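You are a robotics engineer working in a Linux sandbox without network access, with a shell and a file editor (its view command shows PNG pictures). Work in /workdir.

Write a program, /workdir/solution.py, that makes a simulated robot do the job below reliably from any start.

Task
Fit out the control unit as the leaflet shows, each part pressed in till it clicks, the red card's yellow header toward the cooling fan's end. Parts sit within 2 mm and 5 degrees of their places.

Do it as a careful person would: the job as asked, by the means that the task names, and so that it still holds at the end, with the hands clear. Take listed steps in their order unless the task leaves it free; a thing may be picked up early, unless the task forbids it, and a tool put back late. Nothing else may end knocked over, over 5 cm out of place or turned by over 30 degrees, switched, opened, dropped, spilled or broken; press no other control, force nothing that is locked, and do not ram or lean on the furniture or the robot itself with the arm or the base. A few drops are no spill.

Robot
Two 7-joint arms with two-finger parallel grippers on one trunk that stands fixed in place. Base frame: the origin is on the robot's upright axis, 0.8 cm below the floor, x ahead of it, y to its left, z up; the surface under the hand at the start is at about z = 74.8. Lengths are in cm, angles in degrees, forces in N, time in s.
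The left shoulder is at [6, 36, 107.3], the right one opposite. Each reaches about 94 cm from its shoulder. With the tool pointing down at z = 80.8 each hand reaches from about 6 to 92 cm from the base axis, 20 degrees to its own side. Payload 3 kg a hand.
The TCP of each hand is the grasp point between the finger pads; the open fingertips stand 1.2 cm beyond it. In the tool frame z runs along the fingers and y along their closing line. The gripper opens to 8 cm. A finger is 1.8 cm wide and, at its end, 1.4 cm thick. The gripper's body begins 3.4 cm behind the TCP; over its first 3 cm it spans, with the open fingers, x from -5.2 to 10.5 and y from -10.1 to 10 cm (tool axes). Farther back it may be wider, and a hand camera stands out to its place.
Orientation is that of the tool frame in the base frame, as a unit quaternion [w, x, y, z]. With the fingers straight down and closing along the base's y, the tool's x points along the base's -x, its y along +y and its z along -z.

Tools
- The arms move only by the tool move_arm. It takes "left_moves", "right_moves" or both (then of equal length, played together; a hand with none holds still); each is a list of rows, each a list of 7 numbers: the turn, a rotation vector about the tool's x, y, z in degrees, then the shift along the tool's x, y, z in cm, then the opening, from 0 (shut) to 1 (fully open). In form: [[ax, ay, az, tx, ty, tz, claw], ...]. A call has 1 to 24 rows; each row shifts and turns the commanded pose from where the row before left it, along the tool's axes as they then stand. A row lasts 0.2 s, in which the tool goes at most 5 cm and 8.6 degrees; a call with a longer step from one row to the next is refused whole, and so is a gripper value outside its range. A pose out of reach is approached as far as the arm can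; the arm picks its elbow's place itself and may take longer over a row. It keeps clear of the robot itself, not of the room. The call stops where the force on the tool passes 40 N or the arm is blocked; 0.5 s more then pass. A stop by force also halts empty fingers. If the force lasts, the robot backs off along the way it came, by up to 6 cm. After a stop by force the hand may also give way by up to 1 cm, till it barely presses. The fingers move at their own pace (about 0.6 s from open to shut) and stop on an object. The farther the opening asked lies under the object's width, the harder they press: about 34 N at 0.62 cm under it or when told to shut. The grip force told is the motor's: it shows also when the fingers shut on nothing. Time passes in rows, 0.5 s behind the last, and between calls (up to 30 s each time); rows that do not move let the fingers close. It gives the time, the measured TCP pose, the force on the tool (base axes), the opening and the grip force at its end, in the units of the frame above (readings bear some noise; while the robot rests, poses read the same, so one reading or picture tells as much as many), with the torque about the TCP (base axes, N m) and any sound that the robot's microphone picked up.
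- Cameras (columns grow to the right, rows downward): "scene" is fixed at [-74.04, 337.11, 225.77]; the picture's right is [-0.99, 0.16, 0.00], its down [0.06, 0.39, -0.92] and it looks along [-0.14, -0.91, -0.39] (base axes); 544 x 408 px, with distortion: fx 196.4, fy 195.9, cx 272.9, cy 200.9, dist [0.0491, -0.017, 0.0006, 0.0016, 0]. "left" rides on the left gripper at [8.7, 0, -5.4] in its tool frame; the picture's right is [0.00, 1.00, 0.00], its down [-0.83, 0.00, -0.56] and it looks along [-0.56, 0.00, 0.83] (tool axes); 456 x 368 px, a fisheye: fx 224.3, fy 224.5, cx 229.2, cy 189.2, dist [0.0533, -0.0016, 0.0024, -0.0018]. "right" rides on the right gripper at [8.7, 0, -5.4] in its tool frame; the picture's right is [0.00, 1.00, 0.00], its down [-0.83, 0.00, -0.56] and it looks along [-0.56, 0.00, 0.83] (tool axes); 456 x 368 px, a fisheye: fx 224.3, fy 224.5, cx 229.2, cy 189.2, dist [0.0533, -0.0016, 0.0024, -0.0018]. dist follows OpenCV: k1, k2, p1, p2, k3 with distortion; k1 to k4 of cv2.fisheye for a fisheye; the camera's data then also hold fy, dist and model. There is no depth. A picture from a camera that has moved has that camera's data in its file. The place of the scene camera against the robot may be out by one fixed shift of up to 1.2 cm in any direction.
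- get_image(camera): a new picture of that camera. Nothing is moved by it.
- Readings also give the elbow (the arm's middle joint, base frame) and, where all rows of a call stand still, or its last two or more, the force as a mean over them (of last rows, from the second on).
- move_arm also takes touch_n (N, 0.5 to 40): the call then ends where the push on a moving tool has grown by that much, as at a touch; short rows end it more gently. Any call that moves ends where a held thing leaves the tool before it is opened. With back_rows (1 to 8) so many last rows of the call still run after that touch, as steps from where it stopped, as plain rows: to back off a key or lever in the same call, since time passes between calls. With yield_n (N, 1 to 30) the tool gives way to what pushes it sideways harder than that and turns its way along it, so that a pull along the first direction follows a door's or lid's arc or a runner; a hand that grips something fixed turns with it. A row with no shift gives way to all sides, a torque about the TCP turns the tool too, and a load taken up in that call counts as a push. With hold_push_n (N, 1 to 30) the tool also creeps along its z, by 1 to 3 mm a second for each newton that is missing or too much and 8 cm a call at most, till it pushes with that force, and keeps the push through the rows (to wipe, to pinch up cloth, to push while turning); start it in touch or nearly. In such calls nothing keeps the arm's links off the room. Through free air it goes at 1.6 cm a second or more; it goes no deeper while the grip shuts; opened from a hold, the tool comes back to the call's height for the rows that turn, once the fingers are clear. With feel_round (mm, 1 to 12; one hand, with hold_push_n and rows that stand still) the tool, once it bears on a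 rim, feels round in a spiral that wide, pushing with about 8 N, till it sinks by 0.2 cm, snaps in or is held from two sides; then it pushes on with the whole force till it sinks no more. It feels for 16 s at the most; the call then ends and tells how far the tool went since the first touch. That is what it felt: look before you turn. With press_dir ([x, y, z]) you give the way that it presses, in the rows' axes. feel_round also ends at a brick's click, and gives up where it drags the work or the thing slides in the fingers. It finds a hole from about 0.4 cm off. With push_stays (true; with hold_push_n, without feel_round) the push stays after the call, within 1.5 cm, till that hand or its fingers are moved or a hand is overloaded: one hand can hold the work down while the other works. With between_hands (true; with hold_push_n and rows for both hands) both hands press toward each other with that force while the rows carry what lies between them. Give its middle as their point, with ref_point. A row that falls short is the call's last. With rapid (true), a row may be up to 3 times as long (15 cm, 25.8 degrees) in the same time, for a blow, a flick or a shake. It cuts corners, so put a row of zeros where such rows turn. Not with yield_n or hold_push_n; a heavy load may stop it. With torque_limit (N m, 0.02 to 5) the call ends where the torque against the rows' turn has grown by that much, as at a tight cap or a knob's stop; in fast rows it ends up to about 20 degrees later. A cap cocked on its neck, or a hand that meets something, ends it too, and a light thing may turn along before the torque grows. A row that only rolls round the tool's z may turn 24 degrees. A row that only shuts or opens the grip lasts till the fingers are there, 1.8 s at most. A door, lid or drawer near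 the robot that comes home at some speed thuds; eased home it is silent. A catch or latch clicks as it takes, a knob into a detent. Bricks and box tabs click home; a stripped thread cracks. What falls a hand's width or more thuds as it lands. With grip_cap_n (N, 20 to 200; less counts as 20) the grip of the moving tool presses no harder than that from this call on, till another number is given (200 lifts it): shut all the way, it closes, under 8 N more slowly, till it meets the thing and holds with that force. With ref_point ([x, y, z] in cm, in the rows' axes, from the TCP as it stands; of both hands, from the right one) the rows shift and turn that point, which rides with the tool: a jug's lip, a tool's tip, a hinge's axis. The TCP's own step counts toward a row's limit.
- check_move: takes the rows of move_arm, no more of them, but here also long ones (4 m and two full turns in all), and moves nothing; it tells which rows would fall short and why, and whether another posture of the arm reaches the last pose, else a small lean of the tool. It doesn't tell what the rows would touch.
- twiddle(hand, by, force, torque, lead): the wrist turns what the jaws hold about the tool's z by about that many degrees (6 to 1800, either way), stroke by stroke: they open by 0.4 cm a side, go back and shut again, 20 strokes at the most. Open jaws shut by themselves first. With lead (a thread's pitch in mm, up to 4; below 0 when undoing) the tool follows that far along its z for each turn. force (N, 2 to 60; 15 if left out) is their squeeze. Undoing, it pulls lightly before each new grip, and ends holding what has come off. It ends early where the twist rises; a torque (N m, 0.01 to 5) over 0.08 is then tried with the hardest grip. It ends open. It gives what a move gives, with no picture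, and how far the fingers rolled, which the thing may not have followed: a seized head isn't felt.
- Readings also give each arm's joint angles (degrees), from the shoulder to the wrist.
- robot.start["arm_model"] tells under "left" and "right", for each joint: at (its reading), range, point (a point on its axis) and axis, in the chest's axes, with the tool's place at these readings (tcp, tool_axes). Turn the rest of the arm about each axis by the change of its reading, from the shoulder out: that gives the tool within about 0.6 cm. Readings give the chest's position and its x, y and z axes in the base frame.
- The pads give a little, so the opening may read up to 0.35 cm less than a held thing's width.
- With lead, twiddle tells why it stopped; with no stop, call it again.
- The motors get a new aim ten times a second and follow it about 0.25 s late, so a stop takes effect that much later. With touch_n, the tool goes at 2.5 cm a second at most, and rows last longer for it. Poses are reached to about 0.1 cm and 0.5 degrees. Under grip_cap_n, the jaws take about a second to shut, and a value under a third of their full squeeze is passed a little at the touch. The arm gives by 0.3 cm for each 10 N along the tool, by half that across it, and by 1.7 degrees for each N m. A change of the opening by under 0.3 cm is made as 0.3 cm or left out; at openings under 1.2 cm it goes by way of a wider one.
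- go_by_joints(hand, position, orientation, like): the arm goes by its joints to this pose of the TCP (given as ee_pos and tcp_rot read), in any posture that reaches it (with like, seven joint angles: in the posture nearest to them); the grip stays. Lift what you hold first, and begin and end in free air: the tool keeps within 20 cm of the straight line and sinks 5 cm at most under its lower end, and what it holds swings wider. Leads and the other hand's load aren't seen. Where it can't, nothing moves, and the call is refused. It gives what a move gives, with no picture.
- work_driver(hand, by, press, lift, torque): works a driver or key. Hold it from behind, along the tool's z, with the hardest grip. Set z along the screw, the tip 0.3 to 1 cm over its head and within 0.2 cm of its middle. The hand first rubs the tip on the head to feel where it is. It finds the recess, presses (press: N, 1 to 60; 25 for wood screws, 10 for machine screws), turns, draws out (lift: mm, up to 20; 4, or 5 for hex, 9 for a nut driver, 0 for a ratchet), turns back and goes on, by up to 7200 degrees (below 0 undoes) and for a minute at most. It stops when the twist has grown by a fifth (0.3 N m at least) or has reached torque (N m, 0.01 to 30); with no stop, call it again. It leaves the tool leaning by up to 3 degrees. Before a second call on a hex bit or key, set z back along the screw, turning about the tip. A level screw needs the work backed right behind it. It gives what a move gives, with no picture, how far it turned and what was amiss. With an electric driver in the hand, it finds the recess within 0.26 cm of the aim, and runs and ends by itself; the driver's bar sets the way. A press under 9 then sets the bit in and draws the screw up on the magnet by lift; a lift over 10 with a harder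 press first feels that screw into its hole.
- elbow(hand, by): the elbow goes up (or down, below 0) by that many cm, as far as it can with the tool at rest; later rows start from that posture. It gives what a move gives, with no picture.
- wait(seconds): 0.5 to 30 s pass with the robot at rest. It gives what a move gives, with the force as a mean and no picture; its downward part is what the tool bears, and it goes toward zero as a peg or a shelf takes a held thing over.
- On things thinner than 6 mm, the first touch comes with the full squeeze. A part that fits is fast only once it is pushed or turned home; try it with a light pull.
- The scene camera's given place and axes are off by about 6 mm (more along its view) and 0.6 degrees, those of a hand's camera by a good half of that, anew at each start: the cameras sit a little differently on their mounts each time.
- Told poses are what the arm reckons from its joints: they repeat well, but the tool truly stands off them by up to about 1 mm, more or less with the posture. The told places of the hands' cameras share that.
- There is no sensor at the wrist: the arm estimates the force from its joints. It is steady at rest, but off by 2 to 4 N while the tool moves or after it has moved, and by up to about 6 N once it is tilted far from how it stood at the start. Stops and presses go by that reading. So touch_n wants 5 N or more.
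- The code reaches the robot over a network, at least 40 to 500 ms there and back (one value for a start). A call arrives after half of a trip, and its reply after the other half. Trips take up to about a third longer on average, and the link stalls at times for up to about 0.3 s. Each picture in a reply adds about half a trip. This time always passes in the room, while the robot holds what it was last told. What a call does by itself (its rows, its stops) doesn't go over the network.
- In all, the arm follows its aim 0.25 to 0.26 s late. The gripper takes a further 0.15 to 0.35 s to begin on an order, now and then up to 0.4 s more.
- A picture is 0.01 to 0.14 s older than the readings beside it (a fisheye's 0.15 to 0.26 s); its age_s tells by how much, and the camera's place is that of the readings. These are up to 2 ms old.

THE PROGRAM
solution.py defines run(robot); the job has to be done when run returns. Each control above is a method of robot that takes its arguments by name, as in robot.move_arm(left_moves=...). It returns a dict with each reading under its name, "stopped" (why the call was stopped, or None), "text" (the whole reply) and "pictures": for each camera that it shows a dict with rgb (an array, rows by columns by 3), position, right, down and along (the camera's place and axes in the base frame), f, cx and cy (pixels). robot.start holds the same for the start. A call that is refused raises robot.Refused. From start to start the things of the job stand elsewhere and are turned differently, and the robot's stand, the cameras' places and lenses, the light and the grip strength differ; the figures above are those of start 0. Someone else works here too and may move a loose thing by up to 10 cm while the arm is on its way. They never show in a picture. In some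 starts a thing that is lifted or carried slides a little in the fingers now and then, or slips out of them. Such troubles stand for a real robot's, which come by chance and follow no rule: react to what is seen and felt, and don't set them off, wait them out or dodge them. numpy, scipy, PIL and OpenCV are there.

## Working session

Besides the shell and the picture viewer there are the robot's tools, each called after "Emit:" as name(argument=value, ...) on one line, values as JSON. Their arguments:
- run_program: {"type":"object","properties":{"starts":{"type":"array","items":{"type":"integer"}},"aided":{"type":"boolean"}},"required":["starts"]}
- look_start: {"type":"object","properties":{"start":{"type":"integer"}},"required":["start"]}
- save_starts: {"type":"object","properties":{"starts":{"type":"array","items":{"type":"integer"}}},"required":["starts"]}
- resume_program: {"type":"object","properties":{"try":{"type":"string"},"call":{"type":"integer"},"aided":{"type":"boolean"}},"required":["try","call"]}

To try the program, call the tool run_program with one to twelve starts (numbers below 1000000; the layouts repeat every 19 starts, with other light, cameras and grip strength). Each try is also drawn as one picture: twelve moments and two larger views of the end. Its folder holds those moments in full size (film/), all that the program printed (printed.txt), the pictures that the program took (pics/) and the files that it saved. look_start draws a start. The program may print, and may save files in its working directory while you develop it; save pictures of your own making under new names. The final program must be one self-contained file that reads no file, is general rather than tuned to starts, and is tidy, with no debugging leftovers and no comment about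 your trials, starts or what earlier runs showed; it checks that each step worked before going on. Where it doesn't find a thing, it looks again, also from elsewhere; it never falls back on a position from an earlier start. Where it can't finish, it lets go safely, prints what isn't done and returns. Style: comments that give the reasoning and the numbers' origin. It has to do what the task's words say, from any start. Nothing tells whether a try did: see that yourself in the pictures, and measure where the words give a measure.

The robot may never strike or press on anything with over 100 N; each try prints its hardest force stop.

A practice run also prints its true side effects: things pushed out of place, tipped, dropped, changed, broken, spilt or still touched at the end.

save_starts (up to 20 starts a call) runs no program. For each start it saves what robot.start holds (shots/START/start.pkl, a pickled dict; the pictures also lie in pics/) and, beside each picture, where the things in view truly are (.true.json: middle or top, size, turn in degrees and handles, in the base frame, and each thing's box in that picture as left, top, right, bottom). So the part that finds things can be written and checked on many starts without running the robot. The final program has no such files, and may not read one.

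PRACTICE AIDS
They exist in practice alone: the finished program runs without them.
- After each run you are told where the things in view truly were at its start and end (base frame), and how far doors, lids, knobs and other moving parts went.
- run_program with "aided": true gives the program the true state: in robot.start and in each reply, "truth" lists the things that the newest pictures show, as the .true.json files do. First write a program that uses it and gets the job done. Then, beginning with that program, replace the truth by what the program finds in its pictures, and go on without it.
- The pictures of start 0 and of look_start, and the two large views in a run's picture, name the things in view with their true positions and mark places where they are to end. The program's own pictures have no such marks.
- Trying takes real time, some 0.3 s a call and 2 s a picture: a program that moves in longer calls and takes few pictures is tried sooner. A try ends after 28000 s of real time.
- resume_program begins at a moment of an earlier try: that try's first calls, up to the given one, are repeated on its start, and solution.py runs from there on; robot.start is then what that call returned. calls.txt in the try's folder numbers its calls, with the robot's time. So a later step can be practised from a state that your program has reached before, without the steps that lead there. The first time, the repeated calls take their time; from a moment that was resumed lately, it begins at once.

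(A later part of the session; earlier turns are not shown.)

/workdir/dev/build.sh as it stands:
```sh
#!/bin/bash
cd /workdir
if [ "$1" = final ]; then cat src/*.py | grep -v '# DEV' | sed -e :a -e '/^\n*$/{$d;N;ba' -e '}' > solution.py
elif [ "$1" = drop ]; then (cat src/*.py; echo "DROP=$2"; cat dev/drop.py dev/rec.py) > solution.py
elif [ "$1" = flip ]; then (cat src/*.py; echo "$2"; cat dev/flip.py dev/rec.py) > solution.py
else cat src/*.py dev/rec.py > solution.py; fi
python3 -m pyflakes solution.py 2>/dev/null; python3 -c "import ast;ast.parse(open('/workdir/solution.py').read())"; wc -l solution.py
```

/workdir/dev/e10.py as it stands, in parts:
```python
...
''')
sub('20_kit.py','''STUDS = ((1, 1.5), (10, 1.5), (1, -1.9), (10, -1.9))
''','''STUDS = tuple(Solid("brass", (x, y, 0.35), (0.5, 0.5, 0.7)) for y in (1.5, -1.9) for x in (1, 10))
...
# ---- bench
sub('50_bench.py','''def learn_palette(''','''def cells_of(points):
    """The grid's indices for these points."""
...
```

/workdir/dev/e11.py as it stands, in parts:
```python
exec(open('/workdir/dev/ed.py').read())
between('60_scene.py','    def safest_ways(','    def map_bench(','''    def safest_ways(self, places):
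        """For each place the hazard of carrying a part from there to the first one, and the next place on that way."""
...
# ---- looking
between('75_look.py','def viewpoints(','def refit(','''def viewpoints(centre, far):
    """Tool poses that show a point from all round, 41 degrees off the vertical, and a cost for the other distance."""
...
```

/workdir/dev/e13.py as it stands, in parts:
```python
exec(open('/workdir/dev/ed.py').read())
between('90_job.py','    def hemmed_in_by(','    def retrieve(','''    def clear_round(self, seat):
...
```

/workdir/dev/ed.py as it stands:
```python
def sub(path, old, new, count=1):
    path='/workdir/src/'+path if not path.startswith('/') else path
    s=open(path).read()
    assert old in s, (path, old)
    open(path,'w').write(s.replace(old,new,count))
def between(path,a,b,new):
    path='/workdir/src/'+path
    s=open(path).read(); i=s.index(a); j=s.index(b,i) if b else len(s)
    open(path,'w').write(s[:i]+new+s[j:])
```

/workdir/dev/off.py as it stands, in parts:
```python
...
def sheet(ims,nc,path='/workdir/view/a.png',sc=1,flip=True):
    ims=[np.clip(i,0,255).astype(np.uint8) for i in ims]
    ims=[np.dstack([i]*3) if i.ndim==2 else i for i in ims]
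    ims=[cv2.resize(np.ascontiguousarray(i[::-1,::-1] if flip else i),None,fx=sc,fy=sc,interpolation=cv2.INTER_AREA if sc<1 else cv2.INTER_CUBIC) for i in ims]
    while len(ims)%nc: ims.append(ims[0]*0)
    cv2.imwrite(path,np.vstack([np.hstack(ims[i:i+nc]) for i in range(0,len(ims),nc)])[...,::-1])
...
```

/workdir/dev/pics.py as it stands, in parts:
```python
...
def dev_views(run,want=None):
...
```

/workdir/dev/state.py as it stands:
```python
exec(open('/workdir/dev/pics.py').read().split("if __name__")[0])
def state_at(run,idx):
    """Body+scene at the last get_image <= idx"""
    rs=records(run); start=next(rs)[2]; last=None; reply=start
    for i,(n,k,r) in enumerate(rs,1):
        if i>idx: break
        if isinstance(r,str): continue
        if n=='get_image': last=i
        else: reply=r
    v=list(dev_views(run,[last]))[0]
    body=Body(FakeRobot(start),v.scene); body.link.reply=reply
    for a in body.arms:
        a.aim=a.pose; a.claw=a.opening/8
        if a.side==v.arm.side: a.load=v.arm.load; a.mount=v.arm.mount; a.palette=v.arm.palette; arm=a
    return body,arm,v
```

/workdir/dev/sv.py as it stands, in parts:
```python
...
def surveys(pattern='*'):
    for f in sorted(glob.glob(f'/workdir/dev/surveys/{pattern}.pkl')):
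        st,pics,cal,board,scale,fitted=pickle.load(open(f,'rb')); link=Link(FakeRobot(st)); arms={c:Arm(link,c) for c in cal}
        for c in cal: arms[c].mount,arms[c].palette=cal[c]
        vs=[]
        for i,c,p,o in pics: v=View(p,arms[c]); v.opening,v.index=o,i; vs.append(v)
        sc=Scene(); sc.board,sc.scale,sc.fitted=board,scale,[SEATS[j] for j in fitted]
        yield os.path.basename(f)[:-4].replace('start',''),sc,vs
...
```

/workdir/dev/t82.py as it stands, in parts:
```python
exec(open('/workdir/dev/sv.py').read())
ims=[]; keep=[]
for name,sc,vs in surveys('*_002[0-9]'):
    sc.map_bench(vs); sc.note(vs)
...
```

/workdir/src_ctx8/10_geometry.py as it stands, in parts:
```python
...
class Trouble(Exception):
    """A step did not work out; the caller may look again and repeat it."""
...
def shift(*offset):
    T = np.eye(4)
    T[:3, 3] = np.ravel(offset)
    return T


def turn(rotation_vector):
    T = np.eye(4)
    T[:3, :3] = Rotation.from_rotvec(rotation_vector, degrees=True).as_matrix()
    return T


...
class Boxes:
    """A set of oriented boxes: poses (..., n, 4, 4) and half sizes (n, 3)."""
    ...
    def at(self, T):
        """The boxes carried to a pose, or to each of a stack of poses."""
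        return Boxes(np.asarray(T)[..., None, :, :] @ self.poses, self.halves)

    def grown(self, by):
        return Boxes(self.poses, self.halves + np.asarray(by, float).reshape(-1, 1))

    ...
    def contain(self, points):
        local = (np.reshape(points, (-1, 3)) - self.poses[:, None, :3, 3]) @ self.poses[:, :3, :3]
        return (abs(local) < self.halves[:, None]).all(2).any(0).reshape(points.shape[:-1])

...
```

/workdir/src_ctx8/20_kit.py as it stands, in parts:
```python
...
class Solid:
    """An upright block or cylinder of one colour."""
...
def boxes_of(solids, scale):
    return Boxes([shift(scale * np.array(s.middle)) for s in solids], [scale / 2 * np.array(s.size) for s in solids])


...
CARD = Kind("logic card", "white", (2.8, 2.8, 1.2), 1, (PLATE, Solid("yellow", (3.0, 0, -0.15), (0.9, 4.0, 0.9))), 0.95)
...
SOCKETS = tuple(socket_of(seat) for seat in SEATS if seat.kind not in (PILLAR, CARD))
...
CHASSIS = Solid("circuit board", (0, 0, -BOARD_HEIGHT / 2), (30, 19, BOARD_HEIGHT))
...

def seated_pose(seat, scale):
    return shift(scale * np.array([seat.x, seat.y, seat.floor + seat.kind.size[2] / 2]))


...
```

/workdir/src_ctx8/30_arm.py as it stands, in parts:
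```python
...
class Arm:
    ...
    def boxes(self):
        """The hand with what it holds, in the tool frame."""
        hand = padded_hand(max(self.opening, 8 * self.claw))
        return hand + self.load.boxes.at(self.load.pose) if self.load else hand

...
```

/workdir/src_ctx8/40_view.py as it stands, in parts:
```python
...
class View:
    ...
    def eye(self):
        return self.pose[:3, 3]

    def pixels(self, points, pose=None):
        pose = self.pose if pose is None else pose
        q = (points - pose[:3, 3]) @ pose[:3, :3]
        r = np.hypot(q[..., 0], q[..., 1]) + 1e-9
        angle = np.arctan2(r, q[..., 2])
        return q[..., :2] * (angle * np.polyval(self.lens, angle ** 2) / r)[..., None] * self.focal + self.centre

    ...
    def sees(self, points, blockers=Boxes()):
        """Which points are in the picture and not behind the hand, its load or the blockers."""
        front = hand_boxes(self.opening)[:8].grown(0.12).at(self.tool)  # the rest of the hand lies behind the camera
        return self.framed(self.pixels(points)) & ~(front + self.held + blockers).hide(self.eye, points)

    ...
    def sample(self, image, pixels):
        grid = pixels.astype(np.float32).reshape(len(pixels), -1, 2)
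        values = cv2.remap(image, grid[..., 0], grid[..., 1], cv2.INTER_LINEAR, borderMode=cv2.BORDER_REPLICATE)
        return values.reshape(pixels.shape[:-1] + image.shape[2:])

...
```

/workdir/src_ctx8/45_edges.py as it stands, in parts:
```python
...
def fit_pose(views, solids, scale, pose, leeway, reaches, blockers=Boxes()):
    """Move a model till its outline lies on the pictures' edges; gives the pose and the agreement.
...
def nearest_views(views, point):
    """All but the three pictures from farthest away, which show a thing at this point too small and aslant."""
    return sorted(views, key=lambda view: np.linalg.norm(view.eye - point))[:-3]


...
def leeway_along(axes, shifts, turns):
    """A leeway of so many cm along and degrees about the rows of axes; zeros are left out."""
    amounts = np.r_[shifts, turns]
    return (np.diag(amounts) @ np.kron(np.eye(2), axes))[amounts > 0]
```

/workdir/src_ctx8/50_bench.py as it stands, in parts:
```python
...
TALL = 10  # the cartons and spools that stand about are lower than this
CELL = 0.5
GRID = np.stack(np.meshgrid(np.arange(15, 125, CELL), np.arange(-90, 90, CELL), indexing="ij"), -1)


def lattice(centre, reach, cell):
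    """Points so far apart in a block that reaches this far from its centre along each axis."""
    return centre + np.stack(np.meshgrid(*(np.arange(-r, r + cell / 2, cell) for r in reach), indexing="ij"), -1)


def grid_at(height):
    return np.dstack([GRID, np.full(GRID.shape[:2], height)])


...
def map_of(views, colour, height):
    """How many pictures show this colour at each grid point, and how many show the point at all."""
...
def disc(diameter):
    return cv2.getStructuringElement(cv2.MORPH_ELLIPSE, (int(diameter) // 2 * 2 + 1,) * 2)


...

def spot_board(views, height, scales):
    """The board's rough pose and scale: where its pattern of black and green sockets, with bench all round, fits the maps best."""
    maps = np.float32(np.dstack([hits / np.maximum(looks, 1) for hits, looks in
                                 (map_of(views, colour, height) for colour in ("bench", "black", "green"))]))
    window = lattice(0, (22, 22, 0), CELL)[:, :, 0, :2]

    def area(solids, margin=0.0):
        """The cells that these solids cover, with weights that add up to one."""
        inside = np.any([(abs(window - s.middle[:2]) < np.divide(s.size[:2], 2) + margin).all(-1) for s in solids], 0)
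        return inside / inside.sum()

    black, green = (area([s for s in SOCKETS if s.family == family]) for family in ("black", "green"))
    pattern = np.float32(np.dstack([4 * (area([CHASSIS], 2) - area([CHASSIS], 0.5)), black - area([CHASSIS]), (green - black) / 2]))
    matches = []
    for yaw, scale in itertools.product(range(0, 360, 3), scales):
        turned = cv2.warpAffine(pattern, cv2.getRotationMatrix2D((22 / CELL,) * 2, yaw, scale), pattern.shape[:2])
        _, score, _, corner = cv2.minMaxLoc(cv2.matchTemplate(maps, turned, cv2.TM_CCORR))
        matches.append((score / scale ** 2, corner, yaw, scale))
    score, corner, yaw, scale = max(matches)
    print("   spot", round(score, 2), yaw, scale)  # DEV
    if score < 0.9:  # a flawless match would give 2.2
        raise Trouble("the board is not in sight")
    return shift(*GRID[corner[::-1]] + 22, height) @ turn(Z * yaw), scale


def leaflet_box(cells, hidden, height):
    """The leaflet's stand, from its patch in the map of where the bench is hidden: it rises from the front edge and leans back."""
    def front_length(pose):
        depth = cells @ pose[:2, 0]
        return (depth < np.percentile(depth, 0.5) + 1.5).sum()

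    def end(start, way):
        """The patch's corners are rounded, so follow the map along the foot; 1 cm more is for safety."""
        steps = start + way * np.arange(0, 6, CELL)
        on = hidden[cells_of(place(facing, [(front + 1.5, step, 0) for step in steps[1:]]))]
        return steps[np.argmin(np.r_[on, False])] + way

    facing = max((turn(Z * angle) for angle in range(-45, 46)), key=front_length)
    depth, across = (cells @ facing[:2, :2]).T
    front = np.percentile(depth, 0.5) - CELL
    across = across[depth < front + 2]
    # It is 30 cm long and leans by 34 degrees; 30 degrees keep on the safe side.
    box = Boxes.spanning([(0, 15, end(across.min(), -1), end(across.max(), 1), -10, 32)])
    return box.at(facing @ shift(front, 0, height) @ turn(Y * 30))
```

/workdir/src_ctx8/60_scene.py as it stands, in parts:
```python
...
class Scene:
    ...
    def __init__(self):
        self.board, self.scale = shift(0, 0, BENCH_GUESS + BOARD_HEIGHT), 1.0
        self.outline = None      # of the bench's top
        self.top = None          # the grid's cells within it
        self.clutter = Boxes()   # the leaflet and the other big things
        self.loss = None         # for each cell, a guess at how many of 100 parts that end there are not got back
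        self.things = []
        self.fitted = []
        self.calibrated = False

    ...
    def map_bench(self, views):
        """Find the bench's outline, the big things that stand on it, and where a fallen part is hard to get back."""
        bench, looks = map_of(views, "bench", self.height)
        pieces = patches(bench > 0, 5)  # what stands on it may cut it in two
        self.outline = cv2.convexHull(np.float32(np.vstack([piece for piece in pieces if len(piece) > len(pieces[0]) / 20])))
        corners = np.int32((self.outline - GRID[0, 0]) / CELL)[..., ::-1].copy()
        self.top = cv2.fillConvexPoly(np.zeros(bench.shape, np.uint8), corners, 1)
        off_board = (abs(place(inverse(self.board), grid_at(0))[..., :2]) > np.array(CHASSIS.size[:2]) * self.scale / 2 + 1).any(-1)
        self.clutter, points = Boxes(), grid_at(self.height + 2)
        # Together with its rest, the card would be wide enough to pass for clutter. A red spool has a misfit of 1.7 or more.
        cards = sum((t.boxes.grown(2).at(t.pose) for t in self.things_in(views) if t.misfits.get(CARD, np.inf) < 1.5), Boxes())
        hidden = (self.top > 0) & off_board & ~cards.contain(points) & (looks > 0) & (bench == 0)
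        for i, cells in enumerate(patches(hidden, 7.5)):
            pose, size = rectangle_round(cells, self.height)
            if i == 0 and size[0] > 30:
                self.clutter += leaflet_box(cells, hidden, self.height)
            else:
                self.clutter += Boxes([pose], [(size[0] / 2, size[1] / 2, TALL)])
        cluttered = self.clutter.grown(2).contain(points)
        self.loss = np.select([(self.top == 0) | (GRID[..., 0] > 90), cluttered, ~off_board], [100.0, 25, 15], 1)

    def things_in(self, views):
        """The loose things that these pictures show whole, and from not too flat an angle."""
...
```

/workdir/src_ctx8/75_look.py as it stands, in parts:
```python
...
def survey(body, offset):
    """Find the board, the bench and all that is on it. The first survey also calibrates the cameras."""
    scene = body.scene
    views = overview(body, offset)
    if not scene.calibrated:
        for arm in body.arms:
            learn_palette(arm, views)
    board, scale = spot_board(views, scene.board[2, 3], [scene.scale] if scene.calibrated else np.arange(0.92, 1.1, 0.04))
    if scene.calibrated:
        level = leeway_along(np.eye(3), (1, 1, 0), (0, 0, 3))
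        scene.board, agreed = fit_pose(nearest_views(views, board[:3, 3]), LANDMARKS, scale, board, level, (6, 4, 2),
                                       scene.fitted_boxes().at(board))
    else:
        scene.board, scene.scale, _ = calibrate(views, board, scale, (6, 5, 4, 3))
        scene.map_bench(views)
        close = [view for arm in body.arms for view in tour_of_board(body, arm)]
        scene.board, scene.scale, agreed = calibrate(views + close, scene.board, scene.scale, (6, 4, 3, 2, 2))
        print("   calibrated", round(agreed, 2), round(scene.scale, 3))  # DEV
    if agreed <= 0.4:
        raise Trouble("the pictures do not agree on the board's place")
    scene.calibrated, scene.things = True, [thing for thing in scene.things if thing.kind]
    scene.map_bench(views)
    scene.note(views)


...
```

```bash
cd /workdir && cat src/45_edges*; cat src/40_view*
```

```text
# -------------------------------------------------- fitting outlines to edges

@dataclass
class Edges:
    """Points of a model's outline (its frame, scale 1), and the picture's edges found for them."""
    view: View
    points: np.ndarray
    pixels: np.ndarray
    normals: np.ndarray
    sought: int

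    def misses(self, pose, scale, camera=None):
        return ((self.view.pixels(place(pose, scale * self.points), camera) - self.pixels) * self.normals).sum(1)


def outline(view, solid, pose, scale):
    """Points about 3 pixels apart on a solid's outline as the camera sees it, with steps outward and along it."""
    eye = place(inverse(pose), view.eye) / scale
    vertices = solid.shrunk(solid.bevel).vertices(1.0)
    rays = (vertices - eye) @ frame(Z + 0.3 * X, solid.middle - eye)[:3, :3]
    ring = vertices[cv2.convexHull(np.float32(rays[:, :2] / np.maximum(rays[:, 2:], 0.1)), returnPoints=False)[:, 0]]
    spacing = 3 * np.linalg.norm(rays, axis=1).mean() / view.focal[0]
    points, steps = [], []
    for a, b in zip(ring, np.roll(ring, -1, 0)):
        length = np.linalg.norm(b - a)
        count = int(np.clip(length / spacing, 1, 30))
        keep_off = min(0.08 / (length + 1e-6), 0.5)  # blur rounds the corners
        outward = unit(np.cross(b - a, a - eye))
        along = keep_off + (1 - 2 * keep_off) * (np.arange(count)[:, None] + 0.5) / count
        points.append(a + (b - a) * along + solid.bevel * outward)
        steps.append(np.tile([0.02 * outward, 0.02 * unit(b - a)], (count, 1, 1)))
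    return np.vstack(points), *np.vstack(steps).transpose(1, 0, 2)


def visible_outlines(view, solids, pose, scale, blockers):
    """For each solid: its colour, its outline's visible points, their pixels and the outward normals there."""
    own = boxes_of(solids, scale).at(pose)
    for i, solid in enumerate(solids):
        points, outward, along = outline(view, solid, pose, scale)
        world = place(pose, scale * np.array([points, points + along, points - outward]))
        # The model's other solids hide a point if they are well in front of it, or behind it in the same colour.
        others, rays = np.arange(len(solids)) != i, unit(world[0] - view.eye)
        alike = others & [s.colour == solid.colour for s in solids]
        seen = (view.sees(world[0], blockers) & ~own[others].hide(view.eye, world[0] - 0.3 * rays)
                & ~own[alike].grown(-0.05).hide(view.eye, world[0] + 2 * rays))
        seen &= rays[:, 2] < -0.25  # flatter rays pass over the bench, and the room is full of other edges
        if seen.any():
            pixels, along, inside = view.pixels(world[:, seen])
            normals = unit(along - pixels)[:, ::-1] * (1, -1)
            yield solid.colour, points[seen], pixels, normals * np.sign(((pixels - inside) * normals).sum(1))[:, None]


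def find_edges(view, solids, pose, scale, reach, blockers):
    """Look across the outline, so many pixels to each side, for where the solid's colour ends."""
    offsets = np.arange(-reach - 2, reach + 2.1, 0.5)
    found, sought = [(np.zeros((0, 3)), np.zeros((0, 2)), np.zeros((0, 2)))], 0
    for colour, points, pixels, normals in visible_outlines(view, solids, pose, scale, blockers):
        across = pixels[:, None] + offsets[:, None] * normals[:, None]
        beside = normals[:, None, ::-1] * (1, -1)
        likeness = view.likeness(colour)
        if colour == "green":  # against the circuit board only its brightness tells
            likeness = 0.5 * likeness + 0.7 * view.likeness("bright green")
        profile, colours = (np.mean([view.sample(image, across + k * beside) for k in (-1, 0, 1)], 0) for image in (likeness, view.rgb))
        fall = -2 * gaussian_filter1d(profile, 1.3, axis=1, order=1)  # per pixel
        left, middle, right = fall[:, :-2], fall[:, 1:-1], fall[:, 2:]
        peaks = middle * (middle >= left) * (middle > right) * (abs(offsets[1:-1]) <= reach)
        rows, best = np.arange(len(points)), (peaks * np.exp(-0.5 * (offsets[1:-1] / (1.2 * reach)) ** 2)).argmax(1)
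        offset = offsets[1 + best]
        # A part's likeness is not linear in the colours, which shifts its edges; the colours tell just where they lie.
        change = gaussian_filter1d(profile[..., None] if colour in BOARD_CONTRASTS else colours, 1.0, axis=1, order=1)
        for _ in range(3):
            near = np.exp(-0.5 * ((offsets - offset[:, None]) / 1.3) ** 2)
            step = np.einsum("nm,nmc->nc", near, change)
            weights = near * np.maximum(np.einsum("nmc,nc->nm", change, step), 0) ** 2 + 1e-9 * near
            offset = weights @ offsets / weights.sum(1)
        strong = peaks[rows, best] > 0.05  # a full step, blurred over 3 pixels, gives 0.3
        found.append((points[strong], (pixels + offset[:, None] * normals)[strong], normals[strong]))
        sought += len(points)
    return Edges(view, *map(np.vstack, zip(*found)), sought)


def agreement(edges, pose, scale):
    """The share of the visible outline that has an edge within a pixel."""
    return sum((abs(e.misses(pose, scale)) < 1).sum() for e in edges) / max(sum(e.sought for e in edges), 20)


def softened(misses, width):
    """Misses that count less and less beyond this width (Cauchy's loss), as they are likely to be other edges."""
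    return np.sign(misses) * width * np.sqrt(np.log1p((misses / width) ** 2))


def fit_pose(views, solids, scale, pose, leeway, reaches, blockers=Boxes()):
    """Move a model till its outline lies on the pictures' edges; gives the pose and the agreement.

    The leeway holds directions of shift and turn in the model's frame, each as long as it is uncertain.
    """
    start, x = pose, np.zeros(len(leeway))
    for reach in reaches:
        edges = [find_edges(view, solids, pose, scale, reach, blockers) for view in views]

        def misses(x):
            off = np.concatenate([e.misses(start @ nudge(x @ leeway), scale) for e in edges])
            # The 15 or so points along an edge are off together, by about 0.3 pixels.
            return np.r_[softened(off, reach / 3), 0.3 * np.sqrt(15) * x]

        x = least_squares(misses, x, max_nfev=12).x
        pose = start @ nudge(x @ leeway)
    return pose, agreement(edges, pose, scale)


def nearest_views(views, point):
    """All but the three pictures from farthest away, which show a thing at this point too small and aslant."""
    return sorted(views, key=lambda view: np.linalg.norm(view.eye - point))[:-3]


def calibrate(views, pose, scale, reaches):
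    """Fit the board's pose and scale, the cameras' mounts and the joints' offsets to pictures of the board.

    Gives the pose, the scale and the worst picture's agreement, which is low if the board was moved meanwhile.
    """
    arms = list(dict.fromkeys(view.arm for view in views))
    # From the data sheet: so far is a mount off, and so far the joints, if the tool is off by 1 mm.
    doubt = np.r_[0.25, 0.25, 0.5, 0.4, 0.4, 0.4, [0.07] * 7]
    for reach in reaches:
        edges = [find_edges(view, LANDMARKS, pose, scale, reach, Boxes()) for view in nearest_views(views, pose[:3, 3])]

        def unpack(x):
            return pose @ nudge([*x[:3], 0, 0, x[3]]), x[4], {arm: np.split(own, [6]) for arm, own in zip(arms, np.split(x[5:], 2))}

        def misses(x):
            board, size, flaws = unpack(x)
            # The doubts go in as many small misses, which the robust loss does not discount.
            return np.concatenate([e.misses(board, size, e.view.true_pose(*flaws[e.view.arm])) for e in edges]
                                  + [x[5:] / np.tile(doubt, 2) / 4] * 40)

        x = np.concatenate([[0, 0, 0, 0, scale], *(np.r_[arm.mount, arm.offsets] for arm in arms)])
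        pose, scale, flaws = unpack(least_squares(misses, x, loss="cauchy", f_scale=reach / 3, x_scale="jac", max_nfev=10).x)
        for view in views:
            view.arm.mount, view.arm.offsets = flaws[view.arm]
            view.pose = view.true_pose(*flaws[view.arm])
    return pose, scale, min((agreement([e], pose, scale) for e in edges if e.sought > 50), default=0)


def leeway_along(axes, shifts, turns):
    """A leeway of so many cm along and degrees about the rows of axes; zeros are left out."""
    amounts = np.r_[shifts, turns]
    return (np.diag(amounts) @ np.kron(np.eye(2), axes))[amounts > 0]


# ------------------------------------------------------------------ pictures

# Weights of red, green and blue for the board's own edges: black sockets and bright green
# ones against the dark green board, and that against its pale chassis.
BOARD_CONTRASTS = {"socket": (2, -4, 0), "header": (0, 3, 0), "circuit board": (-1.5, 0, 0)}
WHITE_WARMTH = 0.3  # against the bench, which is bluish


def told_pose(picture):
    return frame(picture["right"], picture["along"], picture["position"])


class View:
    """A hand camera's picture with its fisheye model."""

    def __init__(self, picture, arm):
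        self.arm, self.joints, self.opening = arm, arm.joints, arm.opening
        self.rgb = np.asarray(picture["rgb"], np.float32)
        self.told = told_pose(picture)
        self.pose = self.true_pose(arm.mount, arm.offsets)
        self.tool = self.true_pose(np.zeros(6), arm.offsets) @ inverse(arm.told_mount)
        self.focal = np.array([picture["f"], picture["fy"]])
        self.centre = np.array([picture["cx"], picture["cy"]])
        self.lens = np.r_[1, picture["dist"]][::-1]
        self.held = arm.load.boxes.grown(0.3).at(self.tool @ arm.load.pose) if arm.load else Boxes()
        self.known = {}

    def true_pose(self, mount, offsets):
        return self.arm.kinematics.correction(self.joints, offsets) @ self.told @ nudge(mount)

    @property
    def eye(self):
        return self.pose[:3, 3]

    def pixels(self, points, pose=None):
        pose = self.pose if pose is None else pose
        q = (points - pose[:3, 3]) @ pose[:3, :3]
        r = np.hypot(q[..., 0], q[..., 1]) + 1e-9
        angle = np.arctan2(r, q[..., 2])
        return q[..., :2] * (angle * np.polyval(self.lens, angle ** 2) / r)[..., None] * self.focal + self.centre

    def on_level(self, pixels, height):
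        """The points at this height that the pixels show."""
        m = (pixels - self.centre) / self.focal
        r = np.linalg.norm(m, axis=-1, keepdims=True) + 1e-9
        angle = r
        for _ in range(6):
            angle = r / np.polyval(self.lens, angle ** 2)
        rays = np.concatenate([m / r * np.sin(angle), np.cos(angle)], -1) @ self.pose[:3, :3].T
        return self.eye + rays * (height - self.eye[2]) / np.minimum(rays[..., 2:], -0.02)

    def framed(self, pixels, margin=5):
        """Which pixels lie in the picture and in the lens's circle, whose radius is about 1.1 focal lengths."""
        inside = (pixels >= margin) & (pixels < np.array(self.rgb.shape[1::-1]) - margin)
        return inside.all(-1) & (np.linalg.norm(pixels - self.centre, axis=-1) < 1.08 * self.focal[0] - margin)

    def sees(self, points, blockers=Boxes()):
        """Which points are in the picture and not behind the hand, its load or the blockers."""
        front = hand_boxes(self.opening)[:8].grown(0.12).at(self.tool)  # the rest of the hand lies behind the camera
        return self.framed(self.pixels(points)) & ~(front + self.held + blockers).hide(self.eye, points)

    def looks_down_on(self, point):
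        return unit(self.eye - point)[2] > 0.62  # 52 degrees off the vertical

    def sample(self, image, pixels):
        grid = pixels.astype(np.float32).reshape(len(pixels), -1, 2)
        values = cv2.remap(image, grid[..., 0], grid[..., 1], cv2.INTER_LINEAR, borderMode=cv2.BORDER_REPLICATE)
        return values.reshape(pixels.shape[:-1] + image.shape[2:])

    @cached_property
    def tints(self):
        """Brightness, warmth (red over blue) and greenness, relative to the bench near by.

        The bench is the one large thing of even colour, so this takes out the camera's cast and the light.
        """
        def split(relative):
            light = relative.mean(2)
            red, green, blue = np.moveaxis(relative / (light[..., None] + 0.08), 2, 0)
            return light, red - blue, green - (red + blue) / 2

        smooth = cv2.GaussianBlur(self.rgb, (0, 0), 0.7)
        small = cv2.resize(smooth, None, fx=0.25, fy=0.25, interpolation=cv2.INTER_AREA)
        light, warmth, greenness = split(small / self.arm.palette)
        weight = ((abs(warmth) < 0.11) & (abs(greenness) < 0.06) & (light > 0.6) & (light < 1.6)).astype(np.float32)
        bench = ((cv2.GaussianBlur(small * weight[..., None], (0, 0), 4) + 0.01 * self.arm.palette)
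                 / (cv2.GaussianBlur(weight, (0, 0), 4)[..., None] + 0.01))
        light, warmth, greenness = split(smooth / cv2.resize(bench, self.rgb.shape[1::-1]))
        overexposed = np.clip((smooth[..., 0] - 235) / 12, 0, 1)  # which robs white of its warmth
        return light, warmth + overexposed * np.maximum(WHITE_WARMTH - warmth, 0), greenness

    def likeness(self, colour):
        """A picture that is higher by about 1 on things of this colour than on what lies round them."""
        if colour not in self.known:
            self.known[colour] = self.work_out(colour).astype(np.float32)
        return self.known[colour]

    def work_out(self, colour):
        if colour in BOARD_CONTRASTS:
            return self.rgb / self.arm.palette @ BOARD_CONTRASTS[colour]
        if colour in ("pale", "dark"):
            return np.log(self.rgb.mean(2) + 15) * (1 if colour == "pale" else -1)
        light, warmth, greenness = self.tints
        if colour == "bench":
            return 1 - np.maximum(np.hypot(warmth / 0.25, greenness / 0.16), abs(np.log(light + 0.01)) / 1.3)
        if colour == "white":
            cream = np.clip(warmth, -0.1, WHITE_WARMTH) - np.maximum(warmth - 1.5 * WHITE_WARMTH, 0)
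            shade = 0.6 * np.clip(light - 1, 0, 0.4) + 2 * np.minimum(light - 0.55, 0)
            return np.maximum(3.2 * cream + shade - 2 * np.maximum(abs(greenness) - 0.05, 0), -0.3)
        if colour == "black":
            return np.clip((0.77 - light) / 0.4 - 5 * np.maximum(np.hypot(warmth - 0.13, 2 * greenness) - 0.25, 0), 0, 1.1)
        if colour == "bright green":  # a terminal block has 2.2 times the circuit board's excess of green
            excess = greenness * (light + 0.08)
            return (excess / np.median(np.r_[excess[greenness > 0.12], [0.17] * 2000]) - 1) / 1.2
        if colour == "green":
            return np.clip(greenness / 0.42 - np.maximum(warmth - 0.3, 0), -0.3, 1.1)
        return np.clip(warmth / (-0.5 if colour == "blue" else 1.1), -0.2, 1.1)
```

```bash
cd /workdir && cat > dev/t84.py <<'E'
exec(open('/workdir/dev/state.py').read())
ims=[]
for v in dev_views('027_start173',[687,693,1141,1166]):
    sc=v.scene
    pts=lattice((0,0,0),(5,5,0),1/30)[:,:,0]*sc.scale+(61.3,-14.9,sc.height+1.2*sc.scale)
    im=np.clip(v.sample(v.rgb,v.pixels(pts)),0,255).astype(np.uint8).copy(); im[::30,::3]=0; im[::3,::30]=0; ims.append(im)
sheet(ims,4,flip=False)
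E
python3 dev/t84.py
```

```text
(no output)
```

View /workdir/view/a.png

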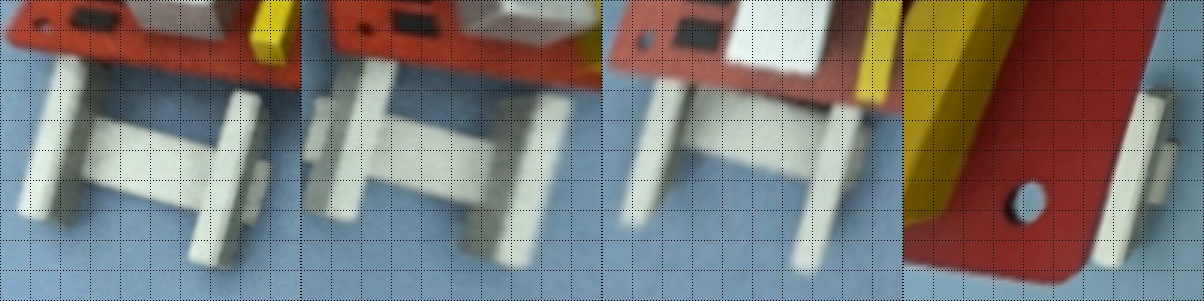

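```bash
cd /workdir && cat > /tmp/e1.py <<'E'
exec(open('/workdir/dev/ed.py').read())
sub('20_kit.py','''

def seated_pose(''','''# The card's rest, two rails on a strip, may stand anywhere on the bench, also half under the card.
REST = (Solid("white", (0, 0, 0.15), (8.0, 2.3, 0.3)), *(Solid("white", (x, 0, 0.6), (0.8, 5.7, 1.2)) for x in (-2.9, 2.9)))


def seated_pose(''')
between('50_bench.py','def spot_board(','def leaflet_box(','''def footprint(solids, margin=0.0):
    """The cells of the window that these solids cover, with weights that add up to one."""
    inside = np.any([(abs(WINDOW - s.middle[:2]) < np.divide(s.size[:2], 2) + margin).all(-1) for s in solids], 0)
    return inside / inside.sum()


def shares_of(views, colours, height):
    """For each colour, a map of the share of the pictures that show it."""
    return [hits / np.maximum(looks, 1) for hits, looks in (map_of(views, colour, height) for colour in colours)]


def best_match(maps, weights, height, scales):
    """The score, pose and scale at which a pattern, with weights for each of the maps, scores the most."""
    maps, pattern, matches = np.float32(np.dstack(maps)), np.float32(np.dstack(weights)), []
    for yaw, scale in itertools.product(range(0, 360, 3), scales):
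        turned = cv2.warpAffine(pattern, cv2.getRotationMatrix2D((len(WINDOW) // 2,) * 2, yaw, scale), pattern.shape[:2])
        _, score, _, corner = cv2.minMaxLoc(cv2.matchTemplate(maps, turned, cv2.TM_CCORR))
        matches.append((score / scale ** 2, corner, yaw, scale))
    score, corner, yaw, scale = max(matches)
    return score, shift(*GRID[corner[::-1]] - WINDOW[0, 0], height) @ turn(Z * yaw), scale


def spot_board(views, height, scales):
    """The board's rough pose and scale: where its black and green sockets show, with bench all round."""
    black, green = (footprint([s for s in SOCKETS if s.family == family]) for family in ("black", "green"))
    weights = 4 * (footprint([CHASSIS], 2) - footprint([CHASSIS], 0.5)), black - footprint([CHASSIS]), (green - black) / 2
    score, pose, scale = best_match(shares_of(views, ("bench", "black", "green"), height), weights, height, scales)
    print("   spot", round(score, 2), scale)  # DEV
    if score < 0.9:  # a flawless match would give 2.2
        raise Trouble("the board is not in sight")
    return pose, scale


def spot_rest(views, free, cards, height, scale):
    """The boxes of the card's rest, if a quarter of it shows: white on the free bench, and nowhere the bench's colour."""
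    white, bench = shares_of(views, ("white", "bench"), height + 0.5)
    maps = white * free * ~cards.contain(grid_at(height + 1)), np.maximum(bench, ~free)
    score, pose, _ = best_match(maps, (footprint(REST), -1.5 * footprint(REST)), height, [scale])
    pose, agreed = fit_pose(nearest_views(views, pose[:3, 3]), REST, scale, pose, leeway_along(np.eye(3), (0.5, 0.5, 0), (0, 0, 5)), (3, 2), cards)
    print("   rest", np.round(pose[:2, 3], 1), round(score, 2), round(agreed, 2))  # DEV
    return boxes_of(REST, scale).at(pose) if score > 0.25 else Boxes()


''')
sub('50_bench.py','''def grid_at(height):''','''WINDOW = lattice(0, (22, 22, 0), CELL)[:, :, 0, :2]  # holds the chassis in any turn


def grid_at(height):''')
sub('60_scene.py','''        cards = sum((t.boxes.grown(2).at(t.pose) for t in self.things_in(views) if t.misfits.get(CARD, np.inf) < 1.5), Boxes())
        hidden = (self.top > 0) & off_board & ~cards.contain(points) & (looks > 0) & (bench == 0)
''','''        cards = sum((t.boxes.at(t.pose) for t in self.things_in(views) if t.misfits.get(CARD, np.inf) < 1.5), Boxes())
        free = (self.top > 0) & off_board
        hidden = free & ~cards.grown(2).contain(points) & (looks > 0) & (bench == 0)
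''')
sub('60_scene.py','''        cluttered = self.clutter.grown(2)''','''        self.rest = spot_rest(views, free & ~self.clutter.contain(points), cards.grown(0.3), self.height, self.scale)
        cluttered = self.clutter.grown(2)''')
sub('60_scene.py','''        self.clutter, points = Boxes(), grid_at(self.height + 2)''','''        self.clutter, self.rest, points = Boxes(), Boxes(), grid_at(self.height + 2)''')
sub('60_scene.py','''        self.loss = None ''','''        self.rest = Boxes()      # the card's
        self.loss = None ''')
E
python3 /tmp/e1.py; dev/build.sh; cat dev/t47.py | head -5; cat dev/off.py | head -12; cat > dev/t85.py <<'E'
exec(open('/workdir/dev/sv.py').read())
ims=[]
import builtins
for name,sc,vs in surveys('*_002[0-9]'):
    got=[]; 
    print=lambda *a,**k: got.append(a)
    sc.map_bench(vs)
    print=builtins.print
    c=np.r_[got[-1][1],sc.height]
    v=min([v for v in vs if v.sees(c+np.array([[0,0,0],[5,0,0],[-5,0,0],[0,5,0],[0,-5,0]])).all()] or vs,key=lambda v:np.linalg.norm(v.eye-c))
    pts=lattice((*c[:2],sc.height+1.1),(7,7,0),0.112)[:,:,0]
    im=np.clip(v.sample(v.rgb,v.pixels(pts)),0,255).astype(np.uint8).copy()
    m=sc.rest.contain(pts).astype(np.uint8); im[(cv2.dilate(m,disc(3))-m)>0]=(255,0,255)
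    cv2.putText(im,name[4:7]+f' {got[-1][2]} {got[-1][3]}',(2,10),0,.38,(0,0,0),1); ims.append(im)
sheet(ims[-66:],11,flip=False)
E
time python3 dev/t85.py
```

```text
2307 solution.py
exec(open('/workdir/dev/pics.py').read().split("if __name__")[0])
# run idx(of 'spot' line) ... : ortho picture of the survey that ends there, with clutter and things drawn on
def survey_views(run,idx):
    ids=[i for i,(n,k,r) in zip(range(idx+1),records(run)) if n=='get_image'][-8:]
    return list(dev_views(run,ids))
"""offline helpers: load src modules, replay recorded pictures as Views"""
import glob, pickle, sys, time, json, os
for _f in sorted(glob.glob('/workdir/src/*.py')): exec(compile(open(_f).read(),_f,'exec'))
np.set_printoptions(precision=2,suppress=True,linewidth=170)
def records(run):
    for k in ['']+list(range(1,99)):
        if not os.path.exists(f'/workdir/runs/{run}/rec{k}.pkl'): return
        f=open(f'/workdir/runs/{run}/rec{k}.pkl','rb')
        while True:
            try: x=pickle.load(f)
            except (EOFError,pickle.UnpicklingError): break
            yield x
real	1m46.958s
user	1m43.906s
sys	0m3.615s
```

View /workdir/view/a.png

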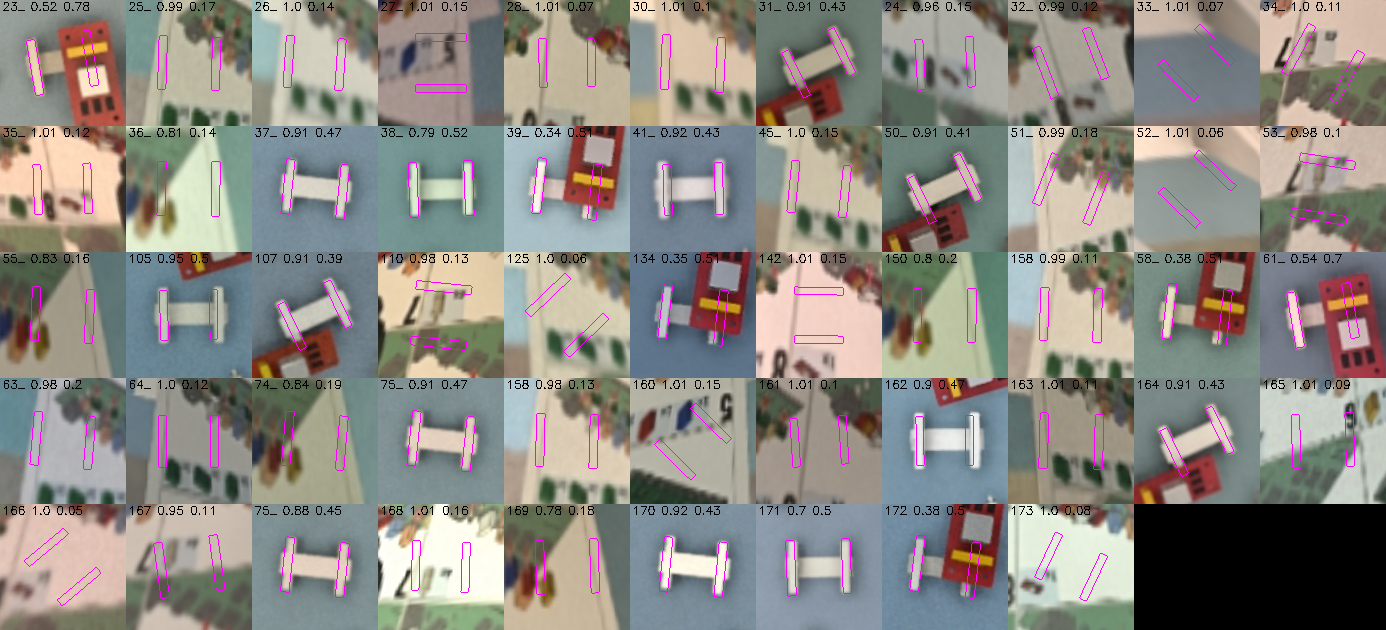

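```bash
cd /workdir && cat > /tmp/e1.py <<'E'
exec(open('/workdir/dev/ed.py').read())
between('50_bench.py','def spot_rest(','    pose, agreed = fit_pose(nearest_views(views, pose[:3, 3]), REST','''def spot_rest(views, free, cards, height, scale):
    """The boxes of the card's rest: on the free bench, it is whiter than its surroundings, and no bench shows through it."""
    white, bench = shares_of(views, ("white", "bench"), height + 0.5)
    maps = white * ~cards.contain(grid_at(height + 1)), np.maximum(bench, ~free)
    score, pose, _ = best_match(maps, (footprint(REST) - footprint(REST, 2), -footprint(REST)), height, [scale])
''')
sub('50_bench.py','score > 0.25','score > 0.1')
E
python3 /tmp/e1.py; time python3 dev/t85.py
```

```text
real	1m37.855s
user	1m35.202s
sys	0m3.170s
```

View /workdir/view/a.png

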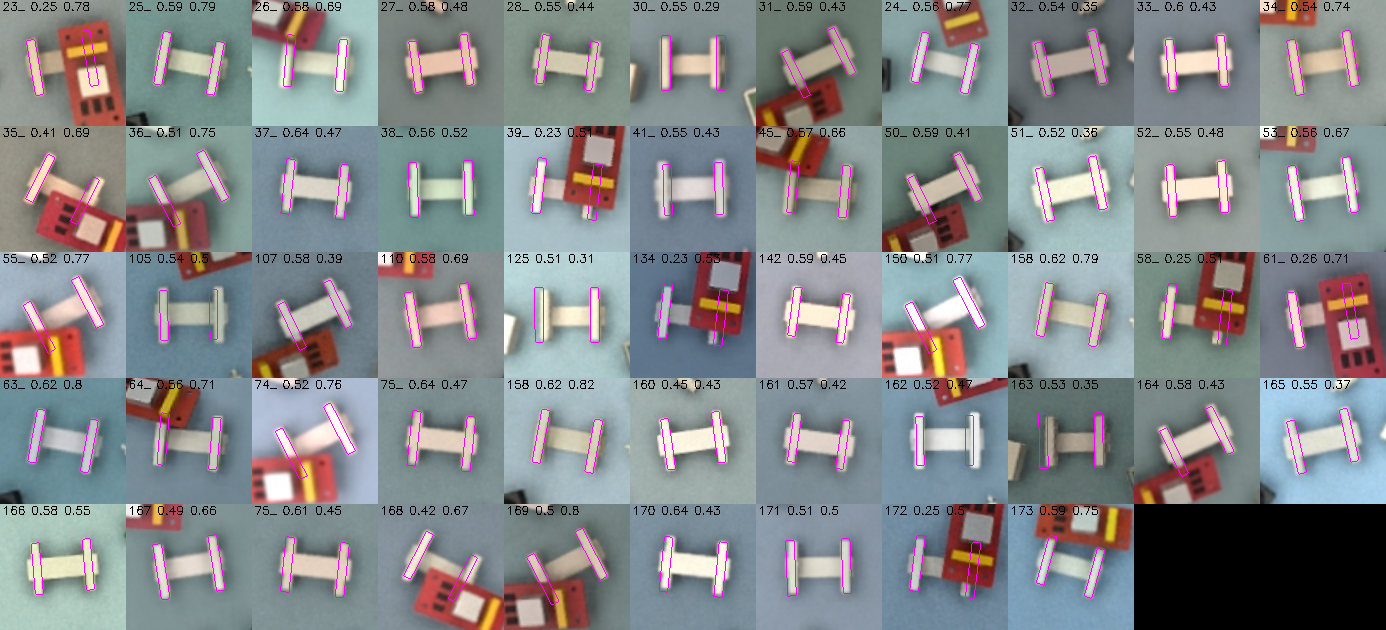

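```bash
cd /workdir && cat > /tmp/e1.py <<'E'
exec(open('/workdir/dev/ed.py').read())
between('50_bench.py','def spot_rest(','def leaflet_box(','''def spot_rest(views, free, cards, height):
    """The boxes of the card's rest: on the free bench, it is whiter than its surroundings, and no bench shows through it."""
    white, bench = shares_of(views, ("white", "bench"), height + 0.5)
    maps = white * ~cards.contain(grid_at(height + 1)), np.maximum(bench, ~free)
    score, pose, scale = best_match(maps, (footprint(REST) - footprint(REST, 2), -footprint(REST)), height, SCALES)
    level = leeway_along(np.eye(3), (0.5, 0.5, 0), (0, 0, 5))
    pose, agreed = fit_pose(nearest_views(views, pose[:3, 3]), REST, scale, pose, level, (3, 2), cards)
    print("   rest", np.round(pose[:2, 3], 1), round(score, 2), round(agreed, 2), scale)  # DEV
    return boxes_of(REST, scale).at(pose) if score > 0.15 else Boxes()


''')
sub('50_bench.py','CELL = 0.5\n','CELL = 0.5\nSCALES = np.arange(0.92, 1.1, 0.04)  # sizes differ by some percent\n')
sub('75_look.py','np.arange(0.92, 1.1, 0.04)','SCALES')
sub('60_scene.py','cards.grown(0.3), self.height, self.scale)','cards.grown(0.3), self.height)')
E
python3 /tmp/e1.py; cat > dev/t86.py <<'E'
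exec(open('/workdir/dev/sv.py').read())
import builtins
_sr=spot_rest
def spot_rest(views,free,cards,h):
    b=_sr(views,free,cards,h); _sr(views,free&~b.grown(2).contain(grid_at(h+.2)),cards,h); return b
for name,sc,vs in surveys(sys.argv[1]):
    got=[]; print=lambda *a,**k: got.append(a)
    t=time.time(); sc.map_bench(vs); print=builtins.print
    print(name[4:7],*got[-2][2:4],round(got[-2][4],2),'/',*got[-1][2:4],end=' | ',flush=True)
E
python3 dev/t86.py '01*_002[0-9]' > /tmp/a.txt & python3 dev/t86.py '02*_002[0-9]'; wait; cat /tmp/a.txt
```

```text
105 0.61 0.77 1.08 / 0.13 0.13 | 107 0.59 0.43 1.04 / 0.07 0.2 | 110 0.59 0.81 1.04 / 0.19 0.14 | 125 0.68 0.53 1.0 / 0.3 0.13 | 134 0.29 0.84 1.0 / 0.09 0.08 | 142 0.61 0.58 1.0 / 0.24 0.21 | 150 0.51 0.73 1.08 / 0.23 0.18 | 158 0.62 0.79 1.04 / 0.35 0.22 | 58_ 0.3 0.86 1.0 / 0.07 0.09 | 61_ 0.28 0.59 1.0 / 0.26 0.15 | 63_ 0.62 0.74 1.04 / 0.38 0.14 | 64_ 0.59 0.6 1.08 / 0.41 0.27 | 74_ 0.52 0.78 1.04 / 0.18 0.15 | 75_ 0.64 0.55 1.04 / 0.21 0.19 | 158 0.62 0.82 1.04 / 0.31 0.23 | 160 0.45 0.38 0.96 / 0.22 0.12 | 161 0.6 0.51 1.0 / 0.39 0.24 | 162 0.57 0.63 1.0 / 0.04 0.18 | 163 0.65 0.62 1.0 / 0.33 0.17 | 164 0.6 0.42 1.04 / 0.45 0.17 | 165 0.56 0.57 1.08 / 0.21 0.07 | 166 0.58 0.58 1.0 / 0.22 0.09 | 167 0.51 0.59 1.0 / 0.27 0.17 | 75_ 0.62 0.54 1.04 / 0.21 0.18 | 168 0.47 0.79 1.08 / 0.32 0.24 | 169 0.5 0.82 1.04 / 0.22 0.18 | 170 0.64 0.52 1.04 / 0.25 0.12 | 171 0.66 0.78 1.0 / 0.03 0.56 | 172 0.28 0.79 0.96 / 0.08 0.13 | 173 0.59 0.75 0.96 / 0.2 0.09 | 23_ 0.27 0.63 1.0 / 0.24 0.15 | 25_ 0.59 0.77 1.04 / 0.34 0.16 | 26_ 0.61 0.63 1.08 / 0.42 0.25 | 27_ 0.61 0.61 1.04 / 0.2 0.16 | 28_ 0.56 0.52 1.0 / 0.28 0.27 | 30_ 0.68 0.49 1.0 / 0.27 0.11 | 31_ 0.6 0.42 1.04 / 0.12 0.15 | 24_ 0.55 0.76 1.0 / 0.33 0.08 | 32_ 0.55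 0.57 1.08 / 0.21 0.13 | 33_ 0.61 0.47 1.0 / 0.26 0.09 | 34_ 0.56 0.83 1.04 / 0.17 0.08 | 35_ 0.47 0.74 1.08 / 0.19 0.17 | 36_ 0.51 0.71 1.0 / 0.26 0.1 | 37_ 0.64 0.55 1.04 / 0.26 0.2 | 38_ 0.65 0.78 1.0 / 0.05 0.12 | 39_ 0.3 0.79 0.92 / 0.01 0.19 | 41_ 0.59 0.79 1.08 / 0.21 0.08 | 45_ 0.58 0.7 1.04 / 0.39 0.2 | 50_ 0.6 0.44 1.04 / 0.4 0.34 | 51_ 0.52 0.35 1.04 / 0.23 0.17 | 52_ 0.56 0.52 1.0 / 0.26 0.12 | 53_ 0.57 0.79 1.04 / 0.23 0.12 | 55_ 0.52 0.72 1.08 / 0.21 0.14 | 
```

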